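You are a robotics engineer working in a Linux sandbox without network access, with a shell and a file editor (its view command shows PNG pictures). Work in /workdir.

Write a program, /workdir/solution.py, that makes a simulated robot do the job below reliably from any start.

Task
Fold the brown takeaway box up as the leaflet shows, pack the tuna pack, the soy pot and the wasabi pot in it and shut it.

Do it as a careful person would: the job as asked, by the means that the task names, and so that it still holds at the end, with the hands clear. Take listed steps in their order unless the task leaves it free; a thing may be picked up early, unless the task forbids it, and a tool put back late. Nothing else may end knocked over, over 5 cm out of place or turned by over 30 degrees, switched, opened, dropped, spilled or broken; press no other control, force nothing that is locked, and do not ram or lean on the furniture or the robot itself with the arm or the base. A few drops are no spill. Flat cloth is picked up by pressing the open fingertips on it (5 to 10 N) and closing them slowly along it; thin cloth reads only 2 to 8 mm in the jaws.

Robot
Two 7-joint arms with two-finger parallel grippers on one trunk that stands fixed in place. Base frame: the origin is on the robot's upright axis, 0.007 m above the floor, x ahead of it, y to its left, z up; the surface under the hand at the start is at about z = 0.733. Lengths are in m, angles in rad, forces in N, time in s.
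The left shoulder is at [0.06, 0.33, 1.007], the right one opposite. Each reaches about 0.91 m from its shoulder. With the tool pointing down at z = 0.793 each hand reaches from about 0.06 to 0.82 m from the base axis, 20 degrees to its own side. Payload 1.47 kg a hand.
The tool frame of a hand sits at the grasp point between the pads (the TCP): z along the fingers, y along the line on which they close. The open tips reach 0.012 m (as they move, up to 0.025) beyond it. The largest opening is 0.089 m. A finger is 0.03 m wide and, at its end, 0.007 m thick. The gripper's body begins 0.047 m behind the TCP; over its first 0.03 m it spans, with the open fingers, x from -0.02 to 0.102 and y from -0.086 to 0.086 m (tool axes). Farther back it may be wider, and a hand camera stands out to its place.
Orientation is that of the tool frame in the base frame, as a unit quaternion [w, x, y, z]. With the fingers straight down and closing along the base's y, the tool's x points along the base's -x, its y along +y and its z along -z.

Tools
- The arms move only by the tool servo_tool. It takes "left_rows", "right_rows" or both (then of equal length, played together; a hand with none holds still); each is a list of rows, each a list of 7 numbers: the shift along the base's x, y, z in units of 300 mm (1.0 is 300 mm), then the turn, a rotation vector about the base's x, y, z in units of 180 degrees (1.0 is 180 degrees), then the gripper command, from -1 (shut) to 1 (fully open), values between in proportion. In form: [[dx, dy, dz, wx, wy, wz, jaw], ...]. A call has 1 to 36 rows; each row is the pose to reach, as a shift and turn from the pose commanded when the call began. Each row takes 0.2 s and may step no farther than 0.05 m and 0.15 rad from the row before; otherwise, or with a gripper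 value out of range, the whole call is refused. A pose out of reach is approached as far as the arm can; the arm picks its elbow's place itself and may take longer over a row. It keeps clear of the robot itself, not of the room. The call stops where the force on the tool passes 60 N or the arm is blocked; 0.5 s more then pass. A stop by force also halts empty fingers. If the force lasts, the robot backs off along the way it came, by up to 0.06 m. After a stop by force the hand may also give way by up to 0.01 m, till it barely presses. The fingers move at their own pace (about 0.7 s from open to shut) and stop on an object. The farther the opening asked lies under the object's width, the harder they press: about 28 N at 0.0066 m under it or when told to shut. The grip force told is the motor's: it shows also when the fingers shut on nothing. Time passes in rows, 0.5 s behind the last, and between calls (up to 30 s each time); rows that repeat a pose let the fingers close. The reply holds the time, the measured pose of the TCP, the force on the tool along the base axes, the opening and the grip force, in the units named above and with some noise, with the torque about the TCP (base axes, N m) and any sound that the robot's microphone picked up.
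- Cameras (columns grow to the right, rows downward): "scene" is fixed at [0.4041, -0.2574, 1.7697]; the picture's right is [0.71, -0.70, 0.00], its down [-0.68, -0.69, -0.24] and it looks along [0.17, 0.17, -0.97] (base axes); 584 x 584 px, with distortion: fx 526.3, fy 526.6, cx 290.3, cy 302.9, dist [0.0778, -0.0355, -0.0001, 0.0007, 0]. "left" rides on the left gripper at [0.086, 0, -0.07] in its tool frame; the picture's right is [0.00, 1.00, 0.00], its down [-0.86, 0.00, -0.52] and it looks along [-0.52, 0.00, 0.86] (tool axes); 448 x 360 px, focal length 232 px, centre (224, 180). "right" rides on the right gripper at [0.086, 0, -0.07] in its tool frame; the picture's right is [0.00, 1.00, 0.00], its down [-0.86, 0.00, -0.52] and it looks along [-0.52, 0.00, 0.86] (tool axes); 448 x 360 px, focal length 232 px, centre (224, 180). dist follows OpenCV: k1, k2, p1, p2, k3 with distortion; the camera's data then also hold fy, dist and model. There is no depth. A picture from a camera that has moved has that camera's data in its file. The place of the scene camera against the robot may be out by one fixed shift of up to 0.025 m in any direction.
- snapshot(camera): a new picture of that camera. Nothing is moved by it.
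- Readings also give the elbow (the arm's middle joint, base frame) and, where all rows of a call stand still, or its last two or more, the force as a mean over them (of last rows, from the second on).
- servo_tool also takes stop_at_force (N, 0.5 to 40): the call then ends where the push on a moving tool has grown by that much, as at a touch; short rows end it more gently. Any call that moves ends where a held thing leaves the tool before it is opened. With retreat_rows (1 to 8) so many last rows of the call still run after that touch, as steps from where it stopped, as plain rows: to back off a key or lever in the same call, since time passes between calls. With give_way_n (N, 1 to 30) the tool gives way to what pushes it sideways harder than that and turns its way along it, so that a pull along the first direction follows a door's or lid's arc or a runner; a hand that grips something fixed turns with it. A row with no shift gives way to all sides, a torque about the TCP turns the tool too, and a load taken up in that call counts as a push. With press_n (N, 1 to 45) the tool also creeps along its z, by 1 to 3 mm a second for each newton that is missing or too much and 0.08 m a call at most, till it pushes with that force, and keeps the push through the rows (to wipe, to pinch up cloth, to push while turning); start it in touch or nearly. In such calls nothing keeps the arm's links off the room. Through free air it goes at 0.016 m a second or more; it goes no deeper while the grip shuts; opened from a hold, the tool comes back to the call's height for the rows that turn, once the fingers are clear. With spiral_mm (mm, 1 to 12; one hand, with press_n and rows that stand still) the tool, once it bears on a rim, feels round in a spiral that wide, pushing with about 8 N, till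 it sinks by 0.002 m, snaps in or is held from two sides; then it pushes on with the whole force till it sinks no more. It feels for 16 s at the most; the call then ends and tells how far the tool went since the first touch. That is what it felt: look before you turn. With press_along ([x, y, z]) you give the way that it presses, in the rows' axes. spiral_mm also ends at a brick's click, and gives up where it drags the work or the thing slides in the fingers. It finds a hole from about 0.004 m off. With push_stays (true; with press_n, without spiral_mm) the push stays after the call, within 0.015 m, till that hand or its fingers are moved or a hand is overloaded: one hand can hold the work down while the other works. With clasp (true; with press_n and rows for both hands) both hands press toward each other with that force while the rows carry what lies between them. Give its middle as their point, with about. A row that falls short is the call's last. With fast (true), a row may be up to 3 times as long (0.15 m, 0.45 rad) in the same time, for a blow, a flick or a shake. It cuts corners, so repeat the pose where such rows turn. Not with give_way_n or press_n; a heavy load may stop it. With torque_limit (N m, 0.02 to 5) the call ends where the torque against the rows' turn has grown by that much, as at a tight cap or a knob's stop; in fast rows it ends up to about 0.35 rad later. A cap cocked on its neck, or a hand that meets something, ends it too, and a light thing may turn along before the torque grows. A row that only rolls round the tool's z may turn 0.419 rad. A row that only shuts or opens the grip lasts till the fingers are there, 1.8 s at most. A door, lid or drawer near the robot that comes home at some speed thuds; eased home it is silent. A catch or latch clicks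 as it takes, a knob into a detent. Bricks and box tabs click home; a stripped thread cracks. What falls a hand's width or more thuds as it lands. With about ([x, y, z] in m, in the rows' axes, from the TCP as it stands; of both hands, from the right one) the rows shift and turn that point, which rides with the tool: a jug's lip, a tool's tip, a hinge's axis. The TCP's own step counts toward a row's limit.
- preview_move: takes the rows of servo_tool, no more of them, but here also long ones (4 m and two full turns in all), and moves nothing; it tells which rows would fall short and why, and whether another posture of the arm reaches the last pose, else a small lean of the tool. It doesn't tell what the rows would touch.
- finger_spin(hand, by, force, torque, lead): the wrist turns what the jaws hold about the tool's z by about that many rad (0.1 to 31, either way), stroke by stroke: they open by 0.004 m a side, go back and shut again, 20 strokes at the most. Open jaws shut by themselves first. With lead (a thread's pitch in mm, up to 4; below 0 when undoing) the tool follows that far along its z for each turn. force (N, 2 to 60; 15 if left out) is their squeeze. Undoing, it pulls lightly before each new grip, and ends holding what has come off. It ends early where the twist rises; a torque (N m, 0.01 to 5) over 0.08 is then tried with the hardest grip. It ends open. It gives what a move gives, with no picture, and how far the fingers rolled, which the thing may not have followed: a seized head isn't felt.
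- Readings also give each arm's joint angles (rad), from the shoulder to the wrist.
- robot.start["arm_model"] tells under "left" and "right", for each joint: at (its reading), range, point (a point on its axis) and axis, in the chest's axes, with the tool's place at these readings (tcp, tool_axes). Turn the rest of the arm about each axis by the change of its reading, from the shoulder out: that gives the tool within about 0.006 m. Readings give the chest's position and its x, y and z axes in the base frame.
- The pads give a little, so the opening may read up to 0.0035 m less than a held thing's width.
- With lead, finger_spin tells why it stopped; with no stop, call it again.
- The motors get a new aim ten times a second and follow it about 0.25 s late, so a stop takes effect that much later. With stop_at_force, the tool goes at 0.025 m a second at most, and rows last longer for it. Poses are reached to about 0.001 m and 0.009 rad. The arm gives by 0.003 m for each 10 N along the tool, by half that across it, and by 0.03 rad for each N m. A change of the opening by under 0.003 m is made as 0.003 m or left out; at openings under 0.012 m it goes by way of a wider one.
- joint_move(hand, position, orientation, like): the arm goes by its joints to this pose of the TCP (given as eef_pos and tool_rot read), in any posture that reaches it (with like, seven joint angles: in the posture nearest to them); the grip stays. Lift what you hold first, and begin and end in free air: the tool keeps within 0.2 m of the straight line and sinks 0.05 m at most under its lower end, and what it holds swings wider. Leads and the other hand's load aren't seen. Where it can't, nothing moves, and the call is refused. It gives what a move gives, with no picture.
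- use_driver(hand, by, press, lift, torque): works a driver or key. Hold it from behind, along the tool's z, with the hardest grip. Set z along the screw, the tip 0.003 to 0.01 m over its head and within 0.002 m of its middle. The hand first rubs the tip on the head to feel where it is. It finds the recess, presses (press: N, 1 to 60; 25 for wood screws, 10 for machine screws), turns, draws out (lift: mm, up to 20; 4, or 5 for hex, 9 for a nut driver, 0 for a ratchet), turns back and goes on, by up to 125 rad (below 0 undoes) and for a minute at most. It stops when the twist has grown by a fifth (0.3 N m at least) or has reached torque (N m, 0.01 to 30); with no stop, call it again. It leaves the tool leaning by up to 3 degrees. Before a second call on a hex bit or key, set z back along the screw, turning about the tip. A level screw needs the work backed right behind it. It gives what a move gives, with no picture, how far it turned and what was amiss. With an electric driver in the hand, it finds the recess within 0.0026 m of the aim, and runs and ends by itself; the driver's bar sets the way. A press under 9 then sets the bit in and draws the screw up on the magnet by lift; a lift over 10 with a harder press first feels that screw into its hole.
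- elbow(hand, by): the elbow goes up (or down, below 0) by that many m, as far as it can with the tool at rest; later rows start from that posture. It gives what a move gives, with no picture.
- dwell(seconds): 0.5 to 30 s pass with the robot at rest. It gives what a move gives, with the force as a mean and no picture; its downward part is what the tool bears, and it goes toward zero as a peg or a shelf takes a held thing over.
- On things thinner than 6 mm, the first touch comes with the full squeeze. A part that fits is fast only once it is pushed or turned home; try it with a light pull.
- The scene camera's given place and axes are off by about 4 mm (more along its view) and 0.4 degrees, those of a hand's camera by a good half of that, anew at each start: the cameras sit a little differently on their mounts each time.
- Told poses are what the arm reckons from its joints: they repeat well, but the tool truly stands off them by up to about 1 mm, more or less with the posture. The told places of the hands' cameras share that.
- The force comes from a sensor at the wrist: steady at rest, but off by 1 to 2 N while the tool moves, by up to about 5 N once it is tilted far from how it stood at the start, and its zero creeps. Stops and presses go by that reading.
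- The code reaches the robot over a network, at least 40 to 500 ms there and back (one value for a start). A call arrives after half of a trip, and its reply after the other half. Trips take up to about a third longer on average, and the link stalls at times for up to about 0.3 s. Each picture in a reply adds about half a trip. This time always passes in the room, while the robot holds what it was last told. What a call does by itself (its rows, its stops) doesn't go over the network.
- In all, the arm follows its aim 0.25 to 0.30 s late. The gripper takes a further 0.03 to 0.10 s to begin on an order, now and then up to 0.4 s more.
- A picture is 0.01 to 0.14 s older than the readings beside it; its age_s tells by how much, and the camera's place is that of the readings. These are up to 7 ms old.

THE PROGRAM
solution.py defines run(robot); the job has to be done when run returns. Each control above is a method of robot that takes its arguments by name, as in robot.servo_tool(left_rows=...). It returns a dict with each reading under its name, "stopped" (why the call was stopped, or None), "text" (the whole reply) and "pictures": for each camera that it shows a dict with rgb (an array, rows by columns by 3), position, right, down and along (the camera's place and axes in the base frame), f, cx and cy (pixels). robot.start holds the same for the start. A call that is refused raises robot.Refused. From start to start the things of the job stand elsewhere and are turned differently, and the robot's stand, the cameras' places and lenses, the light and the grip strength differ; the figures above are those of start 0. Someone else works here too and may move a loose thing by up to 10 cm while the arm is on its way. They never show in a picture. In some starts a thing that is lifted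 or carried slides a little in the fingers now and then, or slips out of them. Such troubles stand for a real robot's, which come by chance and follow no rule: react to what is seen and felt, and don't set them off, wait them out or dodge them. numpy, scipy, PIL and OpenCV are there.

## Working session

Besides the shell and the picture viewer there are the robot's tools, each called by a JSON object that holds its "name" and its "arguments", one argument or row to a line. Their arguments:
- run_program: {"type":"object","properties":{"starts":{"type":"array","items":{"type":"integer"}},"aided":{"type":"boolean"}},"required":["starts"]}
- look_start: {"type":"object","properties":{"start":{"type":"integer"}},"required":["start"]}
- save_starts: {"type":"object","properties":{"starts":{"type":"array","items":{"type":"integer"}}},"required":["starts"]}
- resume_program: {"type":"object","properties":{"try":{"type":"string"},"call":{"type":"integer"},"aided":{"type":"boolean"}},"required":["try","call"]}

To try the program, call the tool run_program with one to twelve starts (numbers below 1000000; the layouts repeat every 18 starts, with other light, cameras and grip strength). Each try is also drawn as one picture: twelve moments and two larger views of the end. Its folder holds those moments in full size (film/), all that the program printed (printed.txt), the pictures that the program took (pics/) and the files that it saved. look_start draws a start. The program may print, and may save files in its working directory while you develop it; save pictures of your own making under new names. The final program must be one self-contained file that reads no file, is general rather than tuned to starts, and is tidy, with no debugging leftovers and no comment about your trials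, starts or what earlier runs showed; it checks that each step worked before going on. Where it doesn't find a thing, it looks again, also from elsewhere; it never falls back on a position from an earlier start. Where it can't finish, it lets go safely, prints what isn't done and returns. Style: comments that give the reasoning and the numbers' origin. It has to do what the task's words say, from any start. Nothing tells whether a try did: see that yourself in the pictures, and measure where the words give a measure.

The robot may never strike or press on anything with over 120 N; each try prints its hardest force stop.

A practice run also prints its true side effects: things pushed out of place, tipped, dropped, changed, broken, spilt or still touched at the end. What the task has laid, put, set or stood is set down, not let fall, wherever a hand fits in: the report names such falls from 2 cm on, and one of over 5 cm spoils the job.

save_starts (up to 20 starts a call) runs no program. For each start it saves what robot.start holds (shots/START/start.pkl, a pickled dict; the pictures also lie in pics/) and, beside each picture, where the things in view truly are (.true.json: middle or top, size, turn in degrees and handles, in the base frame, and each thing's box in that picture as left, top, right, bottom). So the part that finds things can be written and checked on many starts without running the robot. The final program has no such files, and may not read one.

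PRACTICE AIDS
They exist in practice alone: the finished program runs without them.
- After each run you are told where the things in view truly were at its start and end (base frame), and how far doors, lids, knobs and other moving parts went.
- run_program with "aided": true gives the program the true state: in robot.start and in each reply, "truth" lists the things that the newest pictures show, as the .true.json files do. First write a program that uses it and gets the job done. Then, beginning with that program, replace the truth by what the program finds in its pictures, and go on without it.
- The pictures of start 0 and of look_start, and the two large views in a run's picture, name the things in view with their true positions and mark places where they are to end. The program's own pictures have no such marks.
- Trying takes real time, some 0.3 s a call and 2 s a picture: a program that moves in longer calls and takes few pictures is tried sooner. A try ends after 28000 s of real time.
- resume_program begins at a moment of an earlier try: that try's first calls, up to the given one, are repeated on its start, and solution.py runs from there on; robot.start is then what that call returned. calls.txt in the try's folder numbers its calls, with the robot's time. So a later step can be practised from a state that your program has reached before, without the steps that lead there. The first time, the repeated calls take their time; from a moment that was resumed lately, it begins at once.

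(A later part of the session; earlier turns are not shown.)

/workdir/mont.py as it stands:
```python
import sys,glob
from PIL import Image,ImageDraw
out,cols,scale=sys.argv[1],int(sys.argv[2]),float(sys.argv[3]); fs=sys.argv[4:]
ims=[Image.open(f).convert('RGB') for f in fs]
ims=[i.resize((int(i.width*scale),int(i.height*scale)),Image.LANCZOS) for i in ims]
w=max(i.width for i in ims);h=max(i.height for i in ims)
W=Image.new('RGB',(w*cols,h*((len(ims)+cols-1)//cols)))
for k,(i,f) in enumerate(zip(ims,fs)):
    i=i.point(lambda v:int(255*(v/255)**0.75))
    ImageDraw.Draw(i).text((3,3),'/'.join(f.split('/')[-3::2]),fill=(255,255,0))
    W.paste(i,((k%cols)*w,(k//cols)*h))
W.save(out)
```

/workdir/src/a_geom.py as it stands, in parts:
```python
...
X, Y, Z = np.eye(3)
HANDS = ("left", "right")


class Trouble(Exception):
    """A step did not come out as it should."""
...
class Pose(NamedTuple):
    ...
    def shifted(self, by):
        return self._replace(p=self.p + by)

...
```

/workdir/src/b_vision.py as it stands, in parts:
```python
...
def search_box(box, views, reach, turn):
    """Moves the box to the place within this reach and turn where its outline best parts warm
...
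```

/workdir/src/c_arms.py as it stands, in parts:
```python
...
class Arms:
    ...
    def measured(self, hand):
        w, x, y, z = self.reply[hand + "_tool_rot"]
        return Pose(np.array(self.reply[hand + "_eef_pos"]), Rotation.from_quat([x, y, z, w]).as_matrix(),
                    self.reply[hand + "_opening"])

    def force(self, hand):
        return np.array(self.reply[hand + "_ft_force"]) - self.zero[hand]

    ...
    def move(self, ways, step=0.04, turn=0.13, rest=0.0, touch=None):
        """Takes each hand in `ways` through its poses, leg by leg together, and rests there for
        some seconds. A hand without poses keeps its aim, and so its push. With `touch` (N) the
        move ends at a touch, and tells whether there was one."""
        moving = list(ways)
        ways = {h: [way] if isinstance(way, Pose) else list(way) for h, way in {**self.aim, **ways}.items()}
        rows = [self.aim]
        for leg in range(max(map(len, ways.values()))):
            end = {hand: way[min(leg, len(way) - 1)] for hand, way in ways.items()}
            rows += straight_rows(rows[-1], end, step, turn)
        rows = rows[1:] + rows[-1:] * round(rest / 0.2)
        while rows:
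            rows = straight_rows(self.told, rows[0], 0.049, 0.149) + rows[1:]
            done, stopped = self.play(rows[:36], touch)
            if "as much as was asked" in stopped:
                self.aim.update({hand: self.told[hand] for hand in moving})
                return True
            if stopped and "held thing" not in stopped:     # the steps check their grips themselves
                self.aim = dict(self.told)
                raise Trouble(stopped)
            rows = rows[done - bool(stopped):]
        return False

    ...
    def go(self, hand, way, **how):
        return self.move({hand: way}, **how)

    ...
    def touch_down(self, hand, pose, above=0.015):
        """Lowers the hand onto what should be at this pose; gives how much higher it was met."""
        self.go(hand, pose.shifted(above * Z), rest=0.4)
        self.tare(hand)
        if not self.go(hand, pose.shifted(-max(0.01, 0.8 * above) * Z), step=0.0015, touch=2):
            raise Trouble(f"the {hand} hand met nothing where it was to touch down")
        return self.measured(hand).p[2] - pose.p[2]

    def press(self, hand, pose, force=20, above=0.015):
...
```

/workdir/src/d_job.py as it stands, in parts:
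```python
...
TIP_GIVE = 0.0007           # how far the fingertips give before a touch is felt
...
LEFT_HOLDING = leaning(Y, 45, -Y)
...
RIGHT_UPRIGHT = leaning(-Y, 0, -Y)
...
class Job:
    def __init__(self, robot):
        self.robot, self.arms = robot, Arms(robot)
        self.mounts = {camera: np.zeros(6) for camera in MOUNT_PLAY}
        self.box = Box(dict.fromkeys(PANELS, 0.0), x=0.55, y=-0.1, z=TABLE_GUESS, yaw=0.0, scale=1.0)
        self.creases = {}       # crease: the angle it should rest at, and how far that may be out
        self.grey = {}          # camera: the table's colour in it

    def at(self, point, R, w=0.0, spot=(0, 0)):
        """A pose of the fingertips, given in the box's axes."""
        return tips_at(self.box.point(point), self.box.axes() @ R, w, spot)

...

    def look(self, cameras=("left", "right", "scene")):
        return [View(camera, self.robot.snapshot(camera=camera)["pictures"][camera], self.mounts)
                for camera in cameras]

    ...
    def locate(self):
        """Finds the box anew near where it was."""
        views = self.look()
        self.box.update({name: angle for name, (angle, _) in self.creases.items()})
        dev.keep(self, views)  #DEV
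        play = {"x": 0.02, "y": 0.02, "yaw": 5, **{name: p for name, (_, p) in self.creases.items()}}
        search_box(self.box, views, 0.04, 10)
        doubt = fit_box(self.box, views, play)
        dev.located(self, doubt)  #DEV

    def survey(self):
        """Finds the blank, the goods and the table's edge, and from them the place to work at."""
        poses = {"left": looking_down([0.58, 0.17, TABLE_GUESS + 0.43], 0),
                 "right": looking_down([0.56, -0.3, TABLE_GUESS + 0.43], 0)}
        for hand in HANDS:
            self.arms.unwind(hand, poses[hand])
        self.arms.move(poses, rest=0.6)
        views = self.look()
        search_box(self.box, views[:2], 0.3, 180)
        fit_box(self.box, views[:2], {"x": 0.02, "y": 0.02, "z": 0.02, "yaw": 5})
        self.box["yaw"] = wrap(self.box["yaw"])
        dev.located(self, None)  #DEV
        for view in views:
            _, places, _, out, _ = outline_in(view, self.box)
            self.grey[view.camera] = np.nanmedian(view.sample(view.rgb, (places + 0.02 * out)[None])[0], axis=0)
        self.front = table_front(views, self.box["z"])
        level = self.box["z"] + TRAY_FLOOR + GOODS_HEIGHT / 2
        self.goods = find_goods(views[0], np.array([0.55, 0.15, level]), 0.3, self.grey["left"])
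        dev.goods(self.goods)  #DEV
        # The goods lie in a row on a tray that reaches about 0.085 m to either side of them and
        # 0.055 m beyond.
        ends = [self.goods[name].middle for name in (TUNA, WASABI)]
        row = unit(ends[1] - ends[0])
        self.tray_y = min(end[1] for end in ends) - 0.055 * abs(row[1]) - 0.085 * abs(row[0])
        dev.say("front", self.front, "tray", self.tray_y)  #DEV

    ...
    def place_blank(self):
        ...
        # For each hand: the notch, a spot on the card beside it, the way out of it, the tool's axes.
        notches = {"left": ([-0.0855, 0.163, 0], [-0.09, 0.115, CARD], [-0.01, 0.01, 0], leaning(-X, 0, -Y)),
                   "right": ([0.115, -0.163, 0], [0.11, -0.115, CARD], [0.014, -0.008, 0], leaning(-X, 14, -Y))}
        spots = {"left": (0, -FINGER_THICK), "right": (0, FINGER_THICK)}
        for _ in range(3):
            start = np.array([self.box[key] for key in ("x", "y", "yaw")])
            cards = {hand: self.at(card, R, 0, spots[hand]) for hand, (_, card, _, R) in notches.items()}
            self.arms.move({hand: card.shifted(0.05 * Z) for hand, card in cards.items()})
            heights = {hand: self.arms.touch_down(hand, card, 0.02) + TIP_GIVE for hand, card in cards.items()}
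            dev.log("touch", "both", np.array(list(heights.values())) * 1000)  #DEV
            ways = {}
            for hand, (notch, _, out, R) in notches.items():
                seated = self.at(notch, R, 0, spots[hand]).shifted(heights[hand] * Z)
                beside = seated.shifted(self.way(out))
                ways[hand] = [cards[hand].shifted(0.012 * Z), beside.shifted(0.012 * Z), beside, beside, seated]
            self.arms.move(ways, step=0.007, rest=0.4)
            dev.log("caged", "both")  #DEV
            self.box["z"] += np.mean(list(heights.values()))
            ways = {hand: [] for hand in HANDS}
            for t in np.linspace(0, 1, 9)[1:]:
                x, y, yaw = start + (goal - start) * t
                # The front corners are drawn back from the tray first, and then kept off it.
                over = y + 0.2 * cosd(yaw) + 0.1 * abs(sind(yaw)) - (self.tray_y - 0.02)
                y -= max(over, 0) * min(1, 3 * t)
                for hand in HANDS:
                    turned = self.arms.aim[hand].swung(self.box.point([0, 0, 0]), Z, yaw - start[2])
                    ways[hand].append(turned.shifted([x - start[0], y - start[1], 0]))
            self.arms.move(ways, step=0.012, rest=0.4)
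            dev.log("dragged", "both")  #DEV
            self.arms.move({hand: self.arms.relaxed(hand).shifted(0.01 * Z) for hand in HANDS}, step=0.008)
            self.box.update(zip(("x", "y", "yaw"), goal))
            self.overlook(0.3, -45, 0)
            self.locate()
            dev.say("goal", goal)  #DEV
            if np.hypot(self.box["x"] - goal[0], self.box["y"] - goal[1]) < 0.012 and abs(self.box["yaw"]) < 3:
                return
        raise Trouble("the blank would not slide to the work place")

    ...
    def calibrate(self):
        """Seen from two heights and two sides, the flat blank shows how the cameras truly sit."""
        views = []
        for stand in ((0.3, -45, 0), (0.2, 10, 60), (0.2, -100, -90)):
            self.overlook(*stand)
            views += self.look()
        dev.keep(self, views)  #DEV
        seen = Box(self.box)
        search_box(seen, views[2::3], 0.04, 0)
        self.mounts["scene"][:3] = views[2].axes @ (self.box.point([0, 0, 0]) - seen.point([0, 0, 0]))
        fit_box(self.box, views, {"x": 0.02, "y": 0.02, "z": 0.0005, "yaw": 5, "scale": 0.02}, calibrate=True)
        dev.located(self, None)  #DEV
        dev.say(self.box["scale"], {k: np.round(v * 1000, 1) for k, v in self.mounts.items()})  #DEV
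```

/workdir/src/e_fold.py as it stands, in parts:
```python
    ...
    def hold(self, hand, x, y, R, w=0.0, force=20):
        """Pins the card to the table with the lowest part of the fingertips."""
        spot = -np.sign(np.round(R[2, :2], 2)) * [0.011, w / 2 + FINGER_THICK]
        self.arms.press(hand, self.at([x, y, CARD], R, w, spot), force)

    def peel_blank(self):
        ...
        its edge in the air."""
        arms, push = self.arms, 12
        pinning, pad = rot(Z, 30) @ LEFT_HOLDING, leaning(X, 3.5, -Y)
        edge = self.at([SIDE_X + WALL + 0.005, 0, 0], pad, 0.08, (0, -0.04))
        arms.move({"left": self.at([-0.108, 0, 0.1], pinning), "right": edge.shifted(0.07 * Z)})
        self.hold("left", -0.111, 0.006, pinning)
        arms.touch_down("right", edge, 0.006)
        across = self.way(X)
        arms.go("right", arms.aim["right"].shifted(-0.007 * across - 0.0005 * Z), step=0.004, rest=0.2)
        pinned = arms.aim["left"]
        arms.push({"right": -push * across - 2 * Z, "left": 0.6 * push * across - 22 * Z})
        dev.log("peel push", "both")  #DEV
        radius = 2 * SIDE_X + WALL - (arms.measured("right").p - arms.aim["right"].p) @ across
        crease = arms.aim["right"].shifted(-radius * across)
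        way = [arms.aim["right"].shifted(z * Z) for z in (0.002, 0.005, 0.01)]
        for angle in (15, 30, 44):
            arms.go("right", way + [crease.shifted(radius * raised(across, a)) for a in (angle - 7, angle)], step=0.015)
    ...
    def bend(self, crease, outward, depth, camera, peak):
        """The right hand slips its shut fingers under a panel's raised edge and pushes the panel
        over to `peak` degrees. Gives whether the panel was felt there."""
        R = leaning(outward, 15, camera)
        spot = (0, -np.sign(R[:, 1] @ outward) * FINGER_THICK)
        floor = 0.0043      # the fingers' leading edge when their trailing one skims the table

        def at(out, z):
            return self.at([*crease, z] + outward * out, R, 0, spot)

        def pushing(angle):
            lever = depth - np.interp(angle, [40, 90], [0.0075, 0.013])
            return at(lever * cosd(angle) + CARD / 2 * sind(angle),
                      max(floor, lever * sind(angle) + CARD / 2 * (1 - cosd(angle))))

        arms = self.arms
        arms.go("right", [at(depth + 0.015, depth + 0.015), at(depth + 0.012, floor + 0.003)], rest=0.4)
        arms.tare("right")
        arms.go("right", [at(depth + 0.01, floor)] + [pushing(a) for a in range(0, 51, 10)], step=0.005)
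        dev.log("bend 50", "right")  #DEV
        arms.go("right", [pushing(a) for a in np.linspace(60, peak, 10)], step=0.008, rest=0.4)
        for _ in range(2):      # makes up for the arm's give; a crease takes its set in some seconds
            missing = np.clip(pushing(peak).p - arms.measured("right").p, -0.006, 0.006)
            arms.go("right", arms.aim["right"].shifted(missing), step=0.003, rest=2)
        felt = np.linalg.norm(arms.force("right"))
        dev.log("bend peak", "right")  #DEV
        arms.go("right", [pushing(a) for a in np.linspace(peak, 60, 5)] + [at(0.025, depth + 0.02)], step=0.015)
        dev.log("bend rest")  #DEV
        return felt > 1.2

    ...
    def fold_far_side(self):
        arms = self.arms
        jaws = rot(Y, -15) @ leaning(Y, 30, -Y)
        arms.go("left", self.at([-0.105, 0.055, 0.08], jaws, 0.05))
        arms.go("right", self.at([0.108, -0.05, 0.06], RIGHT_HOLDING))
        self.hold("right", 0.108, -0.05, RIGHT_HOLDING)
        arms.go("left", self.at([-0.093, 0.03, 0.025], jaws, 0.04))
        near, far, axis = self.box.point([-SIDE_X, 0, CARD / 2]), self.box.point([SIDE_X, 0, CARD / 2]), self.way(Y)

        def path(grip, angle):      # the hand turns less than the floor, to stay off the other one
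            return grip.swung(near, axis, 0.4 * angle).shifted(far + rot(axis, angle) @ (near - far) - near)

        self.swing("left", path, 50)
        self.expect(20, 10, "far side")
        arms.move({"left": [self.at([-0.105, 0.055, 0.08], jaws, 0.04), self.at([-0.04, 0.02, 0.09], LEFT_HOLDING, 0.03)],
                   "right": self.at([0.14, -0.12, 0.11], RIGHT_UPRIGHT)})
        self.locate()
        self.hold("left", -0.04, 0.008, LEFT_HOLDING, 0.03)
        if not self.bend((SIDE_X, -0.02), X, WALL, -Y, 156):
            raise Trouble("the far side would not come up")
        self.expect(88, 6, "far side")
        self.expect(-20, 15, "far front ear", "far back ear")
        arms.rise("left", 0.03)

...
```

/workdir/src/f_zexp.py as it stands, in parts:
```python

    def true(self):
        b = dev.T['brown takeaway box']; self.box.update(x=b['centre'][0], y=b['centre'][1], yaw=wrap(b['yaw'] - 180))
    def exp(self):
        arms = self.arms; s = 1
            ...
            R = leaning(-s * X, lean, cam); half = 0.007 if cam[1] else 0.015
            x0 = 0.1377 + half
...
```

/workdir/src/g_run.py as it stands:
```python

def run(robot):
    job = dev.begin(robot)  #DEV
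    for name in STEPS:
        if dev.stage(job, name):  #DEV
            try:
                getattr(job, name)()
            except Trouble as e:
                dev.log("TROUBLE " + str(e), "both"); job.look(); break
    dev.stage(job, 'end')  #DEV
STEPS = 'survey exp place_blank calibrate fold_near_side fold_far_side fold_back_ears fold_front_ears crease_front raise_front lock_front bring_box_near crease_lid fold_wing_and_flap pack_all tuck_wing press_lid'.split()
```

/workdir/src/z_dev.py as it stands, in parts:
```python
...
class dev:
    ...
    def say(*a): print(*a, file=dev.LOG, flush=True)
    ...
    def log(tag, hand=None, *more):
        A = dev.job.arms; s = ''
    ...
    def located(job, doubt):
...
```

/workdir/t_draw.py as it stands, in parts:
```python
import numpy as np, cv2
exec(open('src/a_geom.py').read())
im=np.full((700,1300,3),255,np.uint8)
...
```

```bash
cd /workdir && rm src/f_zexp.py && sed -i "s/^STEPS = 'survey exp place_blank/STEPS = 'survey place_blank/" src/g_run.py && cat > ed.py <<'E'
def sub(f,*pairs):
    f='/workdir/src/'+f; s=open(f).read()
    for a,b in zip(pairs[::2],pairs[1::2]):
        assert s.count(a)==1,(s.count(a),a)
        s=s.replace(a,b)
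    open(f,'w').write(s)
E
python3 - <<'E'
from ed import sub
sub('c_arms.py','''            rows = rows[done - bool(stopped):]
''','''            rows = rows[done:]
            if stopped:     # the stop has taken all push away: it is built up again first
                rows = [self.aim] * 3 + rows
''','''        if not self.go(hand, pose.shifted(-max(0.01, 0.8 * above) * Z), step=0.0015, touch=2):
            raise Trouble(f"the {hand} hand met nothing where it was to touch down")
        return self.measured(hand).p[2] - pose.p[2]
''','''        while self.go(hand, pose.shifted(-max(0.01, 0.8 * above) * Z), step=0.0015, touch=2):
            height = self.measured(hand).p[2] - pose.p[2]
            # The force is unsteady in motion; a true touch still shows at rest, a little deeper.
            self.go(hand, pose.shifted((height - 0.0012) * Z), rest=0.2)
            if self.force(hand)[2] > 1:
                return height
        raise Trouble(f"the {hand} hand met nothing where it was to touch down")
''')
sub('d_job.py','''            heights = {hand: self.arms.touch_down(hand, card, 0.02) + TIP_GIVE for hand, card in cards.items()}
''','''            heights = {hand: self.arms.touch_down(hand, card, 0.02) for hand, card in cards.items()}
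''','''                seated = self.at(notch, R, 0, spots[hand]).shifted(heights[hand] * Z)
''','''                # The tips are rounded, and ride up on the card unless they bear on the table.
                seated = self.at(notch, R, 0, spots[hand]).shifted((heights[hand] - 0.0015) * Z)
''','''np.mean(list(heights.values()))''','''heights["left"] + TIP_GIVE''',
'''    def look(self, cameras=("left", "right", "scene")):
''','''    def look(self, cameras):
''','''        views = self.look()
        self.box.update''','''        views = self.look(self.cameras)
        self.box.update''','''        views = self.look()
        search_box(self.box, views[:2]''','''        views = self.look(CAMERAS)
        search_box(self.box, views[:2]''','''            views += self.look()
''','''            views += self.look(CAMERAS)
''','''        dev.located(self, None)  #DEV
        dev.say(self.box["scale"]''','''        self.cameras = CAMERAS
        dev.located(self, None)  #DEV
        dev.say(self.box["scale"]''','''        self.grey = {}    ''','''        self.cameras = HANDS    # the scene camera is of no use till its true place is known
        self.grey = {}    ''')
sub('a_geom.py','HANDS = ("left", "right")\n','HANDS = ("left", "right")\nCAMERAS = HANDS + ("scene",)\n')
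sub('g_run.py','job.look()','job.look(CAMERAS)')
sub('e_fold.py','''arms.aim["right"].shifted(-0.007 * across - 0.0005 * Z)''','''arms.aim["right"].shifted(-0.007 * across)''',
'''            self.locate()
            self.arms.move({"left": self.at([0.04, 0, 0.05], LEFT_HOLDING, 0.03),
                            "right": self.at([-0.13, -0.16, 0.1], RIGHT_UPRIGHT)})
            self.hold("left", 0.04, 0.008, LEFT_HOLDING, 0.03)
''','''            self.arms.move({"left": self.at([0.04, 0, 0.05], LEFT_HOLDING),
                            "right": self.at([-0.13, -0.16, 0.1], RIGHT_UPRIGHT)})
            self.hold("left", 0.04, -0.004, LEFT_HOLDING, force=26)
            self.locate()
''','''self.at([-0.04, 0.02, 0.09], LEFT_HOLDING, 0.03)]''','''self.at([-0.04, 0.02, 0.09], LEFT_HOLDING)]''',
'''        self.locate()
        self.hold("left", -0.04, 0.008, LEFT_HOLDING, 0.03)
''','''        self.hold("left", -0.04, -0.004, LEFT_HOLDING, force=26)
        self.locate()
''','''dev.log("bend peak", "right")''','''dev.log("bend peak", "both")''')
E
./mk end
```

```text
(no output)
```

{"name": "run_program", "arguments": {
  "starts": [64,19,8],
  "aided": true
}}

```text
start 64: the program ran to its end; ended at 108 s after 68 calls; force stops 1, the hardest at 60 N; side effects: takeaway is still touched; takeaway right side is still touched; picture: runs/050_start64/film.png
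truly, at the start (base frame, m): brown takeaway box middle [0.492, -0.196, 0.746], turned -180.0 degrees; tuna pack middle [0.492, 0.07, 0.759], turned 14.0 degrees; brown takeaway box inside top [0.492, -0.198, 0.747], turned -180.0 degrees; soy pot middle [0.476, 0.136, 0.759], turned 14.0 degrees; wasabi pot middle [0.459, 0.204, 0.759], turned 14.0 degrees; brown takeaway box back wall middle [0.493, -0.314, 0.746], turned to 0.0 degrees (shut 90.0, open 0.0); brown takeaway box left back ear middle [0.605, -0.313, 0.746], turned to 0.1 degrees (shut 90.0, open 0.0); brown takeaway box right back ear middle [0.381, -0.313, 0.746], turned to 0.1 degrees (shut 90.0, open 0.0); brown takeaway box left side middle [0.605, -0.196, 0.746], turned to 0.0 degrees (shut 90.0, open 0.0); brown takeaway box right side middle [0.38, -0.196, 0.746], turned to 0.0 degrees (shut 90.0, open 0.0); brown takeaway box lid middle [0.493, -0.426, 0.746], turned to -0.0 degrees (shut 90.0, open 0.0); grinder nut middle [0.461, 0.352, 0.902], turned -87.0 degrees; brown takeaway box left lid wing middle [0.595, -0.429, 0.746], turned to 0.0 degrees (shut 90.0, open 0.0); brown takeaway box right lid wing middle [0.391, -0.429, 0.746], turned to 0.0 degrees (shut 90.0, open 0.0); grinder head middle [0.461, 0.352, 0.873], turned -87.0 degrees; brown takeaway box front wall middle [0.492, -0.079, 0.746], turned to 0.1 degrees (shut 90.0, open 0.0)
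truly, at the end (base frame, m): brown takeaway box middle [0.482, -0.237, 0.746], turned 179.0 degrees; tuna pack middle [0.492, 0.07, 0.759], turned 14.0 degrees; brown takeaway box inside top [0.482, -0.239, 0.748], turned 179.0 degrees; soy pot middle [0.476, 0.136, 0.759], turned 14.0 degrees; wasabi pot middle [0.459, 0.204, 0.759], turned 14.0 degrees; brown takeaway box right side middle [0.384, -0.237, 0.77], turned to 63.6 degrees (shut 90.0, open 0.0); brown takeaway box left side middle [0.594, -0.238, 0.746], turned to 1.1 degrees (shut 90.0, open 0.0); brown takeaway box right back ear middle [0.383, -0.353, 0.77], turned to 0.3 degrees (shut 90.0, open 0.0); brown takeaway box front wall middle [0.483, -0.12, 0.746], turned to 0.1 degrees (shut 90.0, open 0.0); brown takeaway box back wall middle [0.481, -0.355, 0.746], turned to 0.1 degrees (shut 90.0, open 0.0); brown takeaway box right front ear middle [0.385, -0.119, 0.77], turned to 0.3 degrees (shut 90.0, open 0.0); brown takeaway box wall top middle [0.483, -0.091, 0.746], turned to -0.1 degrees (shut 90.0, open 0.0); brown takeaway box left front ear middle [0.595, -0.121, 0.746], turned to 0.1 degrees (shut 90.0, open 0.0); brown takeaway box left back ear middle [0.593, -0.355, 0.746], turned to 0.2 degrees (shut 90.0, open 0.0); brown takeaway box inner wall middle [0.484, -0.063, 0.746], turned to -0.0 degrees (shut 90.0, open 0.0); brown takeaway box right lid wing middle [0.378, -0.469, 0.747], turned to 1.4 degrees (shut 90.0, open 0.0)
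truly, parts that move: brown takeaway box back wall turns from 90 (shut) to 0 (open) degrees: 0 at the start, 0 to 8.3 on the way, 0.1 at the end; brown takeaway box left back ear turns from 90 (shut) to 0 (open) degrees: 0.1 at the start, -0 to 0.2 on the way, 0.2 at the end; brown takeaway box right back ear turns from 90 (shut) to 0 (open) degrees: 0.1 at the start, 0 to 0.3 on the way, 0.3 at the end; brown takeaway box left side turns from 90 (shut) to 0 (open) degrees: 0 at the start, 0 to 8.4 on the way, 1.1 at the end; brown takeaway box right side turns from 90 (shut) to 0 (open) degrees: 0 at the start, 0 to 66.3 on the way, 63.6 at the end; brown takeaway box lid turns from 90 (shut) to 0 (open) degrees: -0 at the start, -0.1 to -0 on the way, -0.1 at the end; brown takeaway box left lid wing turns from 90 (shut) to 0 (open) degrees: 0 at the start, 0 to 0.1 on the way, 0.1 at the end; brown takeaway box right lid wing turns from 90 (shut) to 0 (open) degrees: 0 at the start, 0 to 1.5 on the way, 1.4 at the end

start 19: the program ran to its end; ended at 210 s after 117 calls; force stops 0; side effects: takeaway is still touched; picture: runs/050_start19/film.png
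truly, at the start (base frame, m): brown takeaway box middle [0.523, -0.13, 0.746], turned 177.0 degrees; tuna pack middle [0.501, 0.191, 0.758], turned 39.0 degrees; brown takeaway box inside top [0.523, -0.132, 0.747], turned 177.0 degrees; soy pot middle [0.457, 0.244, 0.759], turned 39.0 degrees; wasabi pot middle [0.412, 0.3, 0.759], turned 39.0 degrees; grinder nut middle [0.415, 0.442, 0.911], turned -87.0 degrees; grinder head middle [0.415, 0.442, 0.88], turned -87.0 degrees; brown takeaway box right side middle [0.411, -0.125, 0.746], turned to 0.0 degrees (shut 90.0, open 0.0); order tray middle [0.457, 0.244, 0.748], turned 39.0 degrees; brown takeaway box right front ear middle [0.417, -0.007, 0.746], turned to -0.0 degrees (shut 90.0, open 0.0); grinder barrel middle [0.415, 0.442, 0.816], turned -87.0 degrees; brown takeaway box right back ear middle [0.406, -0.241, 0.746], turned to 0.1 degrees (shut 90.0, open 0.0); brown takeaway box front wall middle [0.529, -0.013, 0.746], turned to 0.1 degrees (shut 90.0, open 0.0); brown takeaway box wall top middle [0.531, 0.016, 0.746], turned to 0.0 degrees (shut 90.0, open 0.0); brown takeaway box inner wall middle [0.532, 0.044, 0.746], turned to 0.0 degrees (shut 90.0, open 0.0); brown takeaway box back wall middle [0.518, -0.247, 0.746], turned to 0.0 degrees (shut 90.0, open 0.0)
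truly, at the end (base frame, m): brown takeaway box middle [0.431, -0.147, 0.746], turned -180.0 degrees; tuna pack middle [0.501, 0.191, 0.758], turned 39.0 degrees; brown takeaway box inside top [0.431, -0.149, 0.747], turned -180.0 degrees; soy pot middle [0.457, 0.244, 0.759], turned 39.0 degrees; wasabi pot middle [0.412, 0.3, 0.759], turned 39.0 degrees; brown takeaway box front wall middle [0.43, -0.03, 0.746], turned to 0.3 degrees (shut 90.0, open 0.0); brown takeaway box left back ear middle [0.493, -0.239, 0.775], turned to 81.4 degrees (shut 90.0, open 0.0); brown takeaway box wall top middle [0.43, -0.001, 0.746], turned to -0.0 degrees (shut 90.0, open 0.0); brown takeaway box left side middle [0.52, -0.146, 0.771], turned to 82.7 degrees (shut 90.0, open 0.0); brown takeaway box right side middle [0.338, -0.148, 0.771], turned to 75.9 degrees (shut 90.0, open 0.0); brown takeaway box back wall middle [0.431, -0.264, 0.747], turned to 1.1 degrees (shut 90.0, open 0.0); brown takeaway box left front ear middle [0.532, -0.031, 0.77], turned to -24.3 degrees (shut 90.0, open 0.0); brown takeaway box right front ear middle [0.328, -0.032, 0.769], turned to -18.2 degrees (shut 90.0, open 0.0); brown takeaway box inner wall middle [0.43, 0.028, 0.746], turned to -0.0 degrees (shut 90.0, open 0.0); brown takeaway box left lid wing middle [0.534, -0.379, 0.747], turned to 1.4 degrees (shut 90.0, open 0.0); brown takeaway box lid middle [0.432, -0.376, 0.747], turned to -1.4 degrees (shut 90.0, open 0.0)
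truly, parts that move: brown takeaway box right side turns from 90 (shut) to 0 (open) degrees: 0 at the start, 0 to 149.8 on the way, 75.9 at the end; brown takeaway box right front ear turns from 90 (shut) to 0 (open) degrees: -0 at the start, -40.9 to 0.3 on the way, -18.2 at the end; brown takeaway box right back ear turns from 90 (shut) to 0 (open) degrees: 0.1 at the start, -40.9 to 0.5 on the way, -16.3 at the end; brown takeaway box front wall turns from 90 (shut) to 0 (open) degrees: 0.1 at the start, -0 to 3.1 on the way, 0.3 at the end; brown takeaway box wall top turns from 90 (shut) to 0 (open) degrees: 0 at the start, 0 to 0 on the way, -0 at the end; brown takeaway box inner wall turns from 90 (shut) to 0 (open) degrees: 0 at the start, 0 to 0 on the way, -0 at the end; brown takeaway box back wall turns from 90 (shut) to 0 (open) degrees: 0 at the start, 0 to 16.9 on the way, 1.1 at the end; brown takeaway box lid turns from 90 (shut) to 0 (open) degrees: -0 at the start, -1.4 to 6.8 on the way, -1.4 at the end

start 8: the program ran to its end; ended at 279 s after 155 calls; force stops 0; side effects: takeaway is still touched; picture: runs/050_start8/film.png
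truly, at the start (base frame, m): brown takeaway box middle [0.608, -0.201, 0.751], turned -175.0 degrees; tuna pack middle [0.591, 0.202, 0.763], turned -154.0 degrees; brown takeaway box inside top [0.608, -0.203, 0.752], turned -175.0 degrees; soy pot middle [0.622, 0.138, 0.764], turned -154.0 degrees; wasabi pot middle [0.654, 0.071, 0.764], turned -154.0 degrees; brown takeaway box right side middle [0.497, -0.212, 0.751], turned to 0.0 degrees (shut 90.0, open 0.0); brown takeaway box right front ear middle [0.486, -0.095, 0.751], turned to -0.0 degrees (shut 90.0, open 0.0); brown takeaway box right back ear middle [0.508, -0.328, 0.751], turned to 0.1 degrees (shut 90.0, open 0.0); brown takeaway box front wall middle [0.597, -0.084, 0.751], turned to 0.1 degrees (shut 90.0, open 0.0); brown takeaway box wall top middle [0.595, -0.056, 0.751], turned to 0.0 degrees (shut 90.0, open 0.0); brown takeaway box back wall middle [0.619, -0.318, 0.751], turned to 0.0 degrees (shut 90.0, open 0.0); brown takeaway box inner wall middle [0.592, -0.027, 0.751], turned to 0.0 degrees (shut 90.0, open 0.0); order tray middle [0.622, 0.138, 0.753], turned -154.0 degrees; brown takeaway box right lid wing middle [0.529, -0.442, 0.751], turned to 0.0 degrees (shut 90.0, open 0.0); grinder nut middle [0.711, 0.317, 0.902], turned -98.0 degrees; grinder head middle [0.711, 0.317, 0.874], turned -98.0 degrees
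truly, at the end (base frame, m): brown takeaway box middle [0.544, -0.247, 0.751], turned -179.0 degrees; tuna pack middle [0.591, 0.202, 0.763], turned -154.0 degrees; brown takeaway box inside top [0.544, -0.248, 0.752], turned -179.0 degrees; soy pot middle [0.622, 0.138, 0.764], turned -154.0 degrees; wasabi pot middle [0.654, 0.071, 0.764], turned -154.0 degrees; brown takeaway box front wall middle [0.542, -0.129, 0.751], turned to 0.3 degrees (shut 90.0, open 0.0); brown takeaway box left back ear middle [0.608, -0.338, 0.78], turned to 81.2 degrees (shut 90.0, open 0.0); brown takeaway box wall top middle [0.541, -0.101, 0.751], turned to -0.0 degrees (shut 90.0, open 0.0); brown takeaway box left side middle [0.635, -0.245, 0.776], turned to 81.3 degrees (shut 90.0, open 0.0); brown takeaway box right side middle [0.451, -0.249, 0.776], turned to 75.0 degrees (shut 90.0, open 0.0); brown takeaway box left front ear middle [0.639, -0.128, 0.775], turned to -12.4 degrees (shut 90.0, open 0.0); brown takeaway box right front ear middle [0.446, -0.131, 0.775], turned to -6.5 degrees (shut 90.0, open 0.0); brown takeaway box back wall middle [0.546, -0.364, 0.751], turned to 0.0 degrees (shut 90.0, open 0.0); brown takeaway box inner wall middle [0.541, -0.072, 0.751], turned to -0.0 degrees (shut 90.0, open 0.0); brown takeaway box left lid wing middle [0.651, -0.477, 0.751], turned to 1.4 degrees (shut 90.0, open 0.0); brown takeaway box lid middle [0.549, -0.476, 0.751], turned to -0.0 degrees (shut 90.0, open 0.0)
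truly, parts that move: brown takeaway box right side turns from 90 (shut) to 0 (open) degrees: 0 at the start, 0 to 143.8 on the way, 75 at the end; brown takeaway box right front ear turns from 90 (shut) to 0 (open) degrees: -0 at the start, -20.7 to 0.4 on the way, -6.5 at the end; brown takeaway box right back ear turns from 90 (shut) to 0 (open) degrees: 0.1 at the start, -20.6 to 0.2 on the way, -6.5 at the end; brown takeaway box front wall turns from 90 (shut) to 0 (open) degrees: 0.1 at the start, -0 to 3.5 on the way, 0.3 at the end; brown takeaway box wall top turns from 90 (shut) to 0 (open) degrees: 0 at the start, 0 to 0 on the way, -0 at the end; brown takeaway box back wall turns from 90 (shut) to 0 (open) degrees: 0 at the start, 0 to 16.1 on the way, 0 at the end; brown takeaway box inner wall turns from 90 (shut) to 0 (open) degrees: 0 at the start, 0 to 0 on the way, -0 at the end; brown takeaway box right lid wing turns from 90 (shut) to 0 (open) degrees: 0 at the start, 0 to 1.4 on the way, 1.4 at the end
```

```bash
cd /workdir; ./L . 200 | grep -v -e 'pot \[' -e 'pack \[' -e '^front' -e '^goal'
```

```text
runs/050_start19
== survey call 0 t 0.0 box(-27.0,-30.0,4.5,-3.0) 
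6  LOC (0.521,-0.130,-2.2) box(2.4,0.5,2.1,-0.8) l139/163 r161/249
== place_blank call 6 t 9.3 box(2.4,0.5,2.1,-0.8) 
15 touch L e(0,-0,1) F(0.3,-0.5,2.3) w0.0 R e(0,0,1) F(-0.6,0.6,2.2) w0.0 box(3.5,-0.5,2.1,-0.8)  [1.7532 0.9952]
16 caged L e(-0,0,1) F(-2.0,2.8,6.1) w0.0 R e(1,-1,1) F(1.8,-1.5,3.3) w0.0 box(3.5,-0.5,2.1,-0.8) 
17 dragged L e(0,-0,1) F(2.9,1.1,5.2) w0.0 R e(1,0,2) F(2.9,0.1,4.2) w0.0 box(-87.7,-23.0,-0.3,2.2) 
21  LOC (0.429,-0.150,-0.1) box(2.4,0.0,-0.3,-0.9) l82/106 r120/150 +-(0.2,0.3,0.06)
== calibrate call 21 t 43.0 box(2.4,0.0,-0.3,-0.9) 
33  LOC (0.431,-0.150,-0.6) box(0.2,-0.3,-0.1,-0.4) l126/139 r189/196 s283/291 l89/104 r104/109 s233/252 l96/112 r170/177 s242/254
1.0019042009622843 {'scene': array([ 2.2,  4.1, 19.1, 10.1,  5.9,  6.9]), 'left': array([-0.5, -4.1, -3.4,  0.6,  0. ,  2.3]), 'right': array([ 2. , -0.3, -3.4, -3.3, -7.1, -5.7])}
== fold_near_side call 33 t 55.5 box(0.2,-0.3,-0.1,-0.4) 
45 peel push L e(-2,-6,9) F(-5.5,-1.4,18.2) w0.0 R e(6,-1,2) F(11.3,0.1,0.1) w82.1 box(-1.8,-0.3,-0.1,-0.4) 
46 peel 15 R e(5,-1,3) F(10.3,-0.3,1.2) w82.1 box(-3.8,-0.4,19.8,-0.4,tilt 14) bac=4 fs=6 ns=14
47 peel 30 R e(6,-1,3) F(9.7,-0.6,3.5) w82.3 box(-11.7,-0.4,40.8,0.6,tilt 28) bac=8 fs=8 fro=2 ns=28
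48 peel 44 R e(6,-1,4) F(8.8,-0.1,5.7) w82.3 box(-23.7,-0.6,56.8,0.6,tilt 41) bac=14 fs=10 ns=41
62  LOC (0.431,-0.148,-0.7) box(-0.6,-0.7,-0.1,0.7) l64/74 r69/89 s232/246 +-(0.2,0.2,0.05) ns:12/15
64 bend 50 R e(-4,-0,-1) F(-10.8,0.2,4.1) w0.0 box(3.4,1.4,-0.1,1.7) bac=0 fs=1
67 bend peak L e(8,-2,15) F(5.1,0.0,19.4) w0.0 R e(3,4,4) F(-1.2,2.7,12.4) w0.0 box(3.4,1.4,-0.1,1.7) nbe=-41 nfe=-41 ns=150
68 bend rest box(3.4,1.4,-0.1,1.7) nbe=-20 nfe=-20 ns=87
72  LOC (0.431,-0.145,0.7) box(-0.0,-0.5,-0.1,0.3) l172/182 r165/208 s187/203 +-(0.1,0.2,0.04) ns:87/87 nfe:-21/-20 nbe:-20/-20
== fold_far_side call 72 t 125.7 box(-0.0,-0.5,-0.1,0.3) nbe=-20 nfe=-20 ns=87
82 swing L e(-2,1,-0) F(-3.1,1.5,-1.5) w3.1 R e(5,1,11) F(0.4,1.2,18.0) w0.0 box(29.9,0.1,66.7,0.3,tilt 49) bac=17 fs=46 fw=5 lid=7 ns=47
85 swung box(-0.0,-1.5,-0.1,-0.7) bac=1 fs=22 fw=1 lid=-1 nbe=-16 ns=75
94  LOC (0.432,-0.149,0.5) box(-0.8,-0.4,-0.1,-0.5) l76/88 r55/71 s186/211 +-(0.2,0.2,0.05) ns:76/76 nbe:-17/-16 fs:20/22
96 bend 50 R e(1,-1,-1) F(3.2,0.2,-3.2) w0.0 box(-0.8,-0.4,-0.1,-0.5) fs=59
99 bend peak L e(3,-5,14) F(0.3,-0.7,22.4) w0.0 R e(5,-1,9) F(1.5,-2.8,14.4) w0.0 box(-0.8,-0.4,-0.1,-0.5) fbe=-50 ffe=-50 fs=153
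100 bend rest box(-0.8,-0.4,-0.1,-0.5) fbe=-24 ffe=-24 fs=87
== fold_back_ears call 101 t 184.4 box(-1.8,1.6,-0.1,0.5) fbe=-24 ffe=-24 fs=87 nbe=-16 nfe=-18 ns=76
110  LOC (0.432,-0.147,0.3) box(-0.5,-0.5,-0.1,-0.3) l51/53 r167/203 s155/171 +-(0.2,0.3,0.06) ns:83/76 nfe:-23/-18 nbe:-17/-16 fs:90/87 ffe:-25/-24 fbe:-24/-24
113 ear peak R e(-0,-0,0) F(-0.1,-0.4,0.2) w0.0 box(-0.5,-0.5,-0.1,-0.3) fbe=141 fs=83
114 ear rest box(-0.5,-0.5,-0.1,-0.3) fbe=81
114 TROUBLE a back ear would not fold L e(2,-4,10) F(-0.4,-1.8,15.5) w61.7 R e(-0,-1,0) F(0.1,0.0,-0.1) w0.0 box(-0.5,-0.5,-0.1,-0.3) 
== end call 117 t 209.6 box(-0.5,-0.5,-0.1,-0.3) fbe=81 ffe=-24 fs=83 nbe=-16 nfe=-18 ns=76
runs/050_start64
== survey call 0 t 0.0 box(-58.0,-96.0,4.5,0.0) 
6  LOC (0.492,-0.197,0.4) box(-0.3,1.0,0.1,-0.4) l111/134 r298/303
== place_blank call 6 t 9.2 box(-0.3,1.0,0.1,-0.4) 
15 touch L e(-0,-0,1) F(0.1,0.0,2.1) w0.0 R e(0,-1,1) F(0.6,0.5,1.9) w0.0 box(-0.3,1.0,0.1,-0.4)  [-1.3309 -1.0889]
16 caged L e(1,0,2) F(-1.4,1.8,4.4) w0.0 R e(0,-1,2) F(0.8,-0.6,2.6) w0.0 box(-0.3,-1.0,0.1,-0.4) 
17 dragged L e(1,-0,2) F(1.0,1.6,4.5) w0.0 R e(0,-1,1) F(1.4,0.6,3.3) w0.0 box(-29.5,-37.8,0.8,-0.4) 
21  LOC (0.462,-0.236,-0.3) box(0.3,1.3,0.8,0.3) l77/102 r190/195 +-(0.1,0.3,0.05)
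== calibrate call 21 t 41.1 box(0.3,1.3,0.8,0.3) 
33  LOC (0.462,-0.233,-0.5) box(0.5,-1.6,0.8,0.5) l123/134 r189/195 s231/244 l85/100 r104/108 s216/224 l92/109 r174/178 s201/205
1.0052808666245607 {'scene': array([-1.6, 26.5,  4.5, 12.2,  4.1, -9. ]), 'left': array([-0.4, -0.1, -1.7, -0.1,  0.9,  0.1]), 'right': array([ 0.5, -0. ,  0.3, -2.3, -7.9,  2.2])}
== fold_near_side call 33 t 52.6 box(0.5,-1.6,0.8,0.5) 
45 peel push L e(-3,-7,15) F(-6.7,2.7,22.5) w0.0 R e(6,-1,3) F(11.4,0.5,-0.3) w82.5 box(0.5,-1.6,0.8,0.5) 
46 peel 15 R e(5,-1,3) F(10.9,0.2,1.2) w82.7 box(-2.5,-1.7,20.7,0.5,tilt 14) bac=4 fs=7 fro=2 ns=14
47 peel 30 R e(5,-1,4) F(10.0,0.3,3.2) w82.7 box(-10.5,-1.7,40.6,0.5,tilt 28) bac=8 fs=8 ns=28
48 peel 44 R e(-2,-1,-3) F(-0.7,-0.3,-1.7) w79.9 box(0.5,-1.6,2.8,0.5,tilt 1) bac=0 fs=2 fro=0 ns=1 nw=2
62  LOC (0.463,-0.234,-0.6) box(-0.2,-1.4,0.8,0.6) l60/74 r76/87 s223/231 +-(0.2,0.2,0.06) ns:6/9
64 bend 50 R e(-5,-0,-1) F(-7.8,-0.4,1.8) w0.0 box(-0.2,-1.4,0.8,0.6) ns=45
   ! 65 ['stopped in row 6 (right hand): the force on the tool passed its limit at 60 N (the readings are from after the stop); the commanded pose is now the measured one']
65 TROUBLE stopped in row 6 (right hand): the force on the tool passed its limit at 60 N (the readings are from after the stop); the commanded pose is now the measured one L e(0,0,0) F(-0.4,0.3,2.9) w
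== end call 68 t 107.5 box(18.7,-3.2,0.8,-0.4) ns=64
runs/050_start8
== survey call 0 t 0.0 box(58.0,-101.0,9.5,5.0) 
6  LOC (0.605,-0.200,5.4) box(3.2,-1.8,1.5,-0.4) l126/129 r306/320
== place_blank call 6 t 9.3 box(3.2,-1.8,1.5,-0.4) 
13 touch L e(-0,-0,1) F(-1.1,0.6,2.5) w0.0 R e(0,0,1) F(0.3,0.0,1.3) w0.0 box(3.2,-1.8,1.5,-0.4)  [ 0.7029 -0.2551]
14 caged L e(-0,0,2) F(-2.4,1.4,4.3) w0.0 R e(0,-1,2) F(1.7,-1.1,3.0) w0.0 box(2.2,-1.7,1.5,-0.4) 
15 dragged L e(1,1,1) F(2.3,2.7,5.3) w0.0 R e(0,0,2) F(2.2,1.6,4.0) w0.0 box(-70.9,-40.9,0.1,-6.4) 
19  LOC (0.533,-0.246,-0.5) box(3.1,-2.0,0.1,-0.5) l60/82 r170/183 +-(0.2,0.2,0.06)
== calibrate call 19 t 40.4 box(3.1,-2.0,0.1,-0.5) 
31  LOC (0.536,-0.247,-0.6) box(-0.1,-1.1,0.2,-0.4) l85/100 r176/182 s204/219 l60/73 r104/109 s229/240 l83/98 r167/175 s200/209
1.004391994832017 {'scene': array([-8.1,  9.7,  8.3,  2.2, -5.8,  6.2]), 'left': array([-0.6, -2.8, -3.8,  1.4,  0.2,  1.9]), 'right': array([ 2.4, -1.9, -1.9,  2.2, -3.6,  2.1])}
== fold_near_side call 31 t 52.7 box(-0.1,-1.1,0.2,-0.4) 
43 peel push L e(-1,-7,16) F(-6.4,1.7,21.2) w0.0 R e(6,-1,3) F(12.2,-0.1,-0.5) w82.5 box(0.9,-3.1,0.2,-0.4) 
44 peel 15 R e(5,-1,3) F(10.3,-0.2,1.0) w82.5 box(-1.1,-3.1,20.1,-0.4,tilt 14) bac=4 fs=6 fro=2 ns=13
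45 peel 30 R e(5,-1,5) F(10.2,-0.7,3.8) w82.8 box(-9.1,-2.2,41.1,-0.4,tilt 28) bac=8 fs=8 ns=28
46 peel 44 R e(5,-0,6) F(9.2,0.6,5.5) w82.8 box(-21.0,-2.3,57.0,0.6,tilt 41) bac=13 fs=11 ns=41
60  LOC (0.537,-0.248,-0.7) box(-0.1,-1.1,0.2,-0.3) l67/75 r72/84 s194/206 +-(0.2,0.2,0.05) ns:13/15
62 bend 50 R e(-5,0,-2) F(-9.0,1.0,1.9) w0.0 box(3.8,0.9,0.2,0.7) bac=0 fs=1 ns=37
65 bend peak L e(7,-1,19) F(3.7,0.2,20.2) w0.0 R e(-0,0,0) F(-0.2,-0.1,-0.2) w0.0 box(4.8,0.9,0.2,0.7) ns=18
66 bend rest box(4.8,0.9,0.2,0.7) 
70  LOC (0.538,-0.245,0.2) box(-0.4,-1.1,0.2,-0.2) l122/125 r122/150 s149/155 +-(0.1,0.2,0.05) ns:21/18
82 peel push L e(-1,-7,15) F(-6.1,0.5,20.6) w0.0 R e(6,-1,4) F(12.6,-0.3,0.6) w81.3 box(0.6,-2.1,2.2,-0.2,tilt 1) ns=1
84 peel 15 R e(4,-0,3) F(9.6,-0.3,2.0) w80.8 box(-4.4,-2.1,23.1,-0.2,tilt 16) bac=5 ns=16
85 peel 30 R e(4,0,5) F(9.2,0.0,3.4) w80.8 box(-12.4,-2.1,43.0,-0.2,tilt 30) bac=9 fs=4 fro=3 ns=30
86 peel 44 R e(4,-0,6) F(8.9,0.0,5.3) w81.3 box(-24.3,-2.1,59.0,-0.2,tilt 43) bac=14 fs=8 ns=42
100  LOC (0.540,-0.247,-0.2) box(-0.6,-1.2,0.2,0.2) l67/76 r72/81 s198/210 +-(0.2,0.2,0.05) ns:15/16
102 bend 50 R e(-5,0,-2) F(-8.7,1.0,2.5) w0.0 box(3.4,-0.1,0.2,1.2) bac=0 fs=1 fro=0 ns=38
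105 bend peak L e(10,-1,19) F(6.8,-1.5,18.0) w0.0 R e(-0,3,4) F(-6.0,4.8,12.0) w0.0 box(8.4,0.9,0.2,1.2) nbe=-21 nfe=-21 ns=144
106 bend rest box(8.4,0.9,0.2,1.2) nbe=-6 nfe=-6 ns=84
110  LOC (0.543,-0.244,1.2) box(-0.0,-1.2,0.2,-0.2) l147/154 r139/164 s169/177 +-(0.1,0.3,0.05) ns:84/84 nfe:-8/-6 nbe:-7/-6
== fold_far_side call 110 t 191.8 box(-0.0,-1.2,0.2,-0.2) nbe=-6 nfe=-6 ns=84
120 swing L e(-2,1,1) F(-2.5,3.5,-2.4) w3.2 R e(5,1,13) F(-1.4,1.1,20.0) w0.0 box(29.8,-0.8,66.9,-0.2,tilt 48) bac=16 fs=45 fw=5 ns=47
123 swung box(-0.1,-3.2,0.2,-0.2) bac=1 fs=21 fw=1 ns=75
132  LOC (0.545,-0.248,1.1) box(-1.1,-1.1,0.2,-0.1) l58/66 r54/65 s184/193 +-(0.3,0.3,0.07) ns:75/75 nbe:-8/-6 fs:21/21
134 bend 50 R e(0,-0,-1) F(3.3,1.0,-2.6) w0.0 box(-1.1,-1.1,0.2,-0.1) fs=59
137 bend peak L e(3,-4,18) F(0.4,-1.7,19.8) w0.0 R e(5,-1,13) F(0.0,-1.3,18.3) w0.0 box(-1.1,-1.1,0.2,-0.1) fbe=-31 ffe=-31 fs=148
138 bend rest box(-1.1,-0.2,0.2,-0.1) fbe=-12 ffe=-12 fs=86
== fold_back_ears call 139 t 252.2 box(-3.1,1.9,0.2,-0.1) fbe=-12 ffe=-12 fs=86 nbe=-6 nfe=-6 ns=75
148  LOC (0.545,-0.245,1.1) box(-0.6,-1.5,0.2,-0.1) l49/50 r114/166 s266/275 +-(0.2,0.3,0.06) ns:76/75 nfe:-7/-6 nbe:-8/-6 fs:87/85 ffe:-14/-12 fbe:-12/-12
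151 ear peak R e(-1,0,0) F(-0.1,-0.2,0.0) w0.0 box(-0.6,-1.5,0.2,-0.1) fbe=141 fs=82
152 ear rest box(-0.6,-1.5,0.2,-0.1) fbe=81
152 TROUBLE a back ear would not fold L e(2,-2,14) F(-0.8,0.2,17.1) w59.7 R e(-0,0,0) F(-0.2,0.2,-0.1) w0.0 box(-0.6,-1.5,0.2,-0.1) 
== end call 155 t 278.1 box(-0.6,-1.5,0.2,-0.1) fbe=81 ffe=-12 fs=81 nbe=-6 nfe=-6 ns=75
```

```bash
cd /workdir && python3 mont.py v/m.png 3 1 $(ls runs/050_start64/pics/*.png | tail -3); python3 - <<'E'
import pickle,numpy as np
T=pickle.load(open('runs/050_start64/trace.pkl','rb'))
for n,r,a in T[-4:]: print(n,r['t'],r['left_eef_pos'],r['left_ft_force'],r['right_eef_pos'],r['right_ft_force'],r['right_joint angles'])
E
```

```text
59 98.5 [0.5024, -0.23, 0.7737] [-1.0, 1.4, 21.8] [0.3289, -0.3926, 0.8698] [0.1, -0.1, -0.4] [-0.6, -0.583, 0.394, 2.829, 0.278, 0.881, 1.134]
63 102.4 [0.5024, -0.23, 0.7737] [-1.4, 1.5, 23.1] [0.2991, -0.2522, 0.7733] [0.0, -0.1, 0.0] [0.449, -0.337, -0.412, 3.119, -1.143, 0.162, 2.745]
64 105.8 [0.5025, -0.23, 0.7737] [-0.9, 1.2, 22.7] [0.3297, -0.2526, 0.798] [-7.8, -0.5, 1.8] [0.602, -0.412, -0.506, 3.053, -0.86, 0.3, 2.494]
65 107.5 [0.5024, -0.2299, 0.7744] [0.0, 0.4, 3.0] [0.3602, -0.2525, 0.8101] [-0.9, -0.3, -0.9] [0.653, -0.361, -0.536, 2.965, -0.777, 0.316, 2.426]
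```

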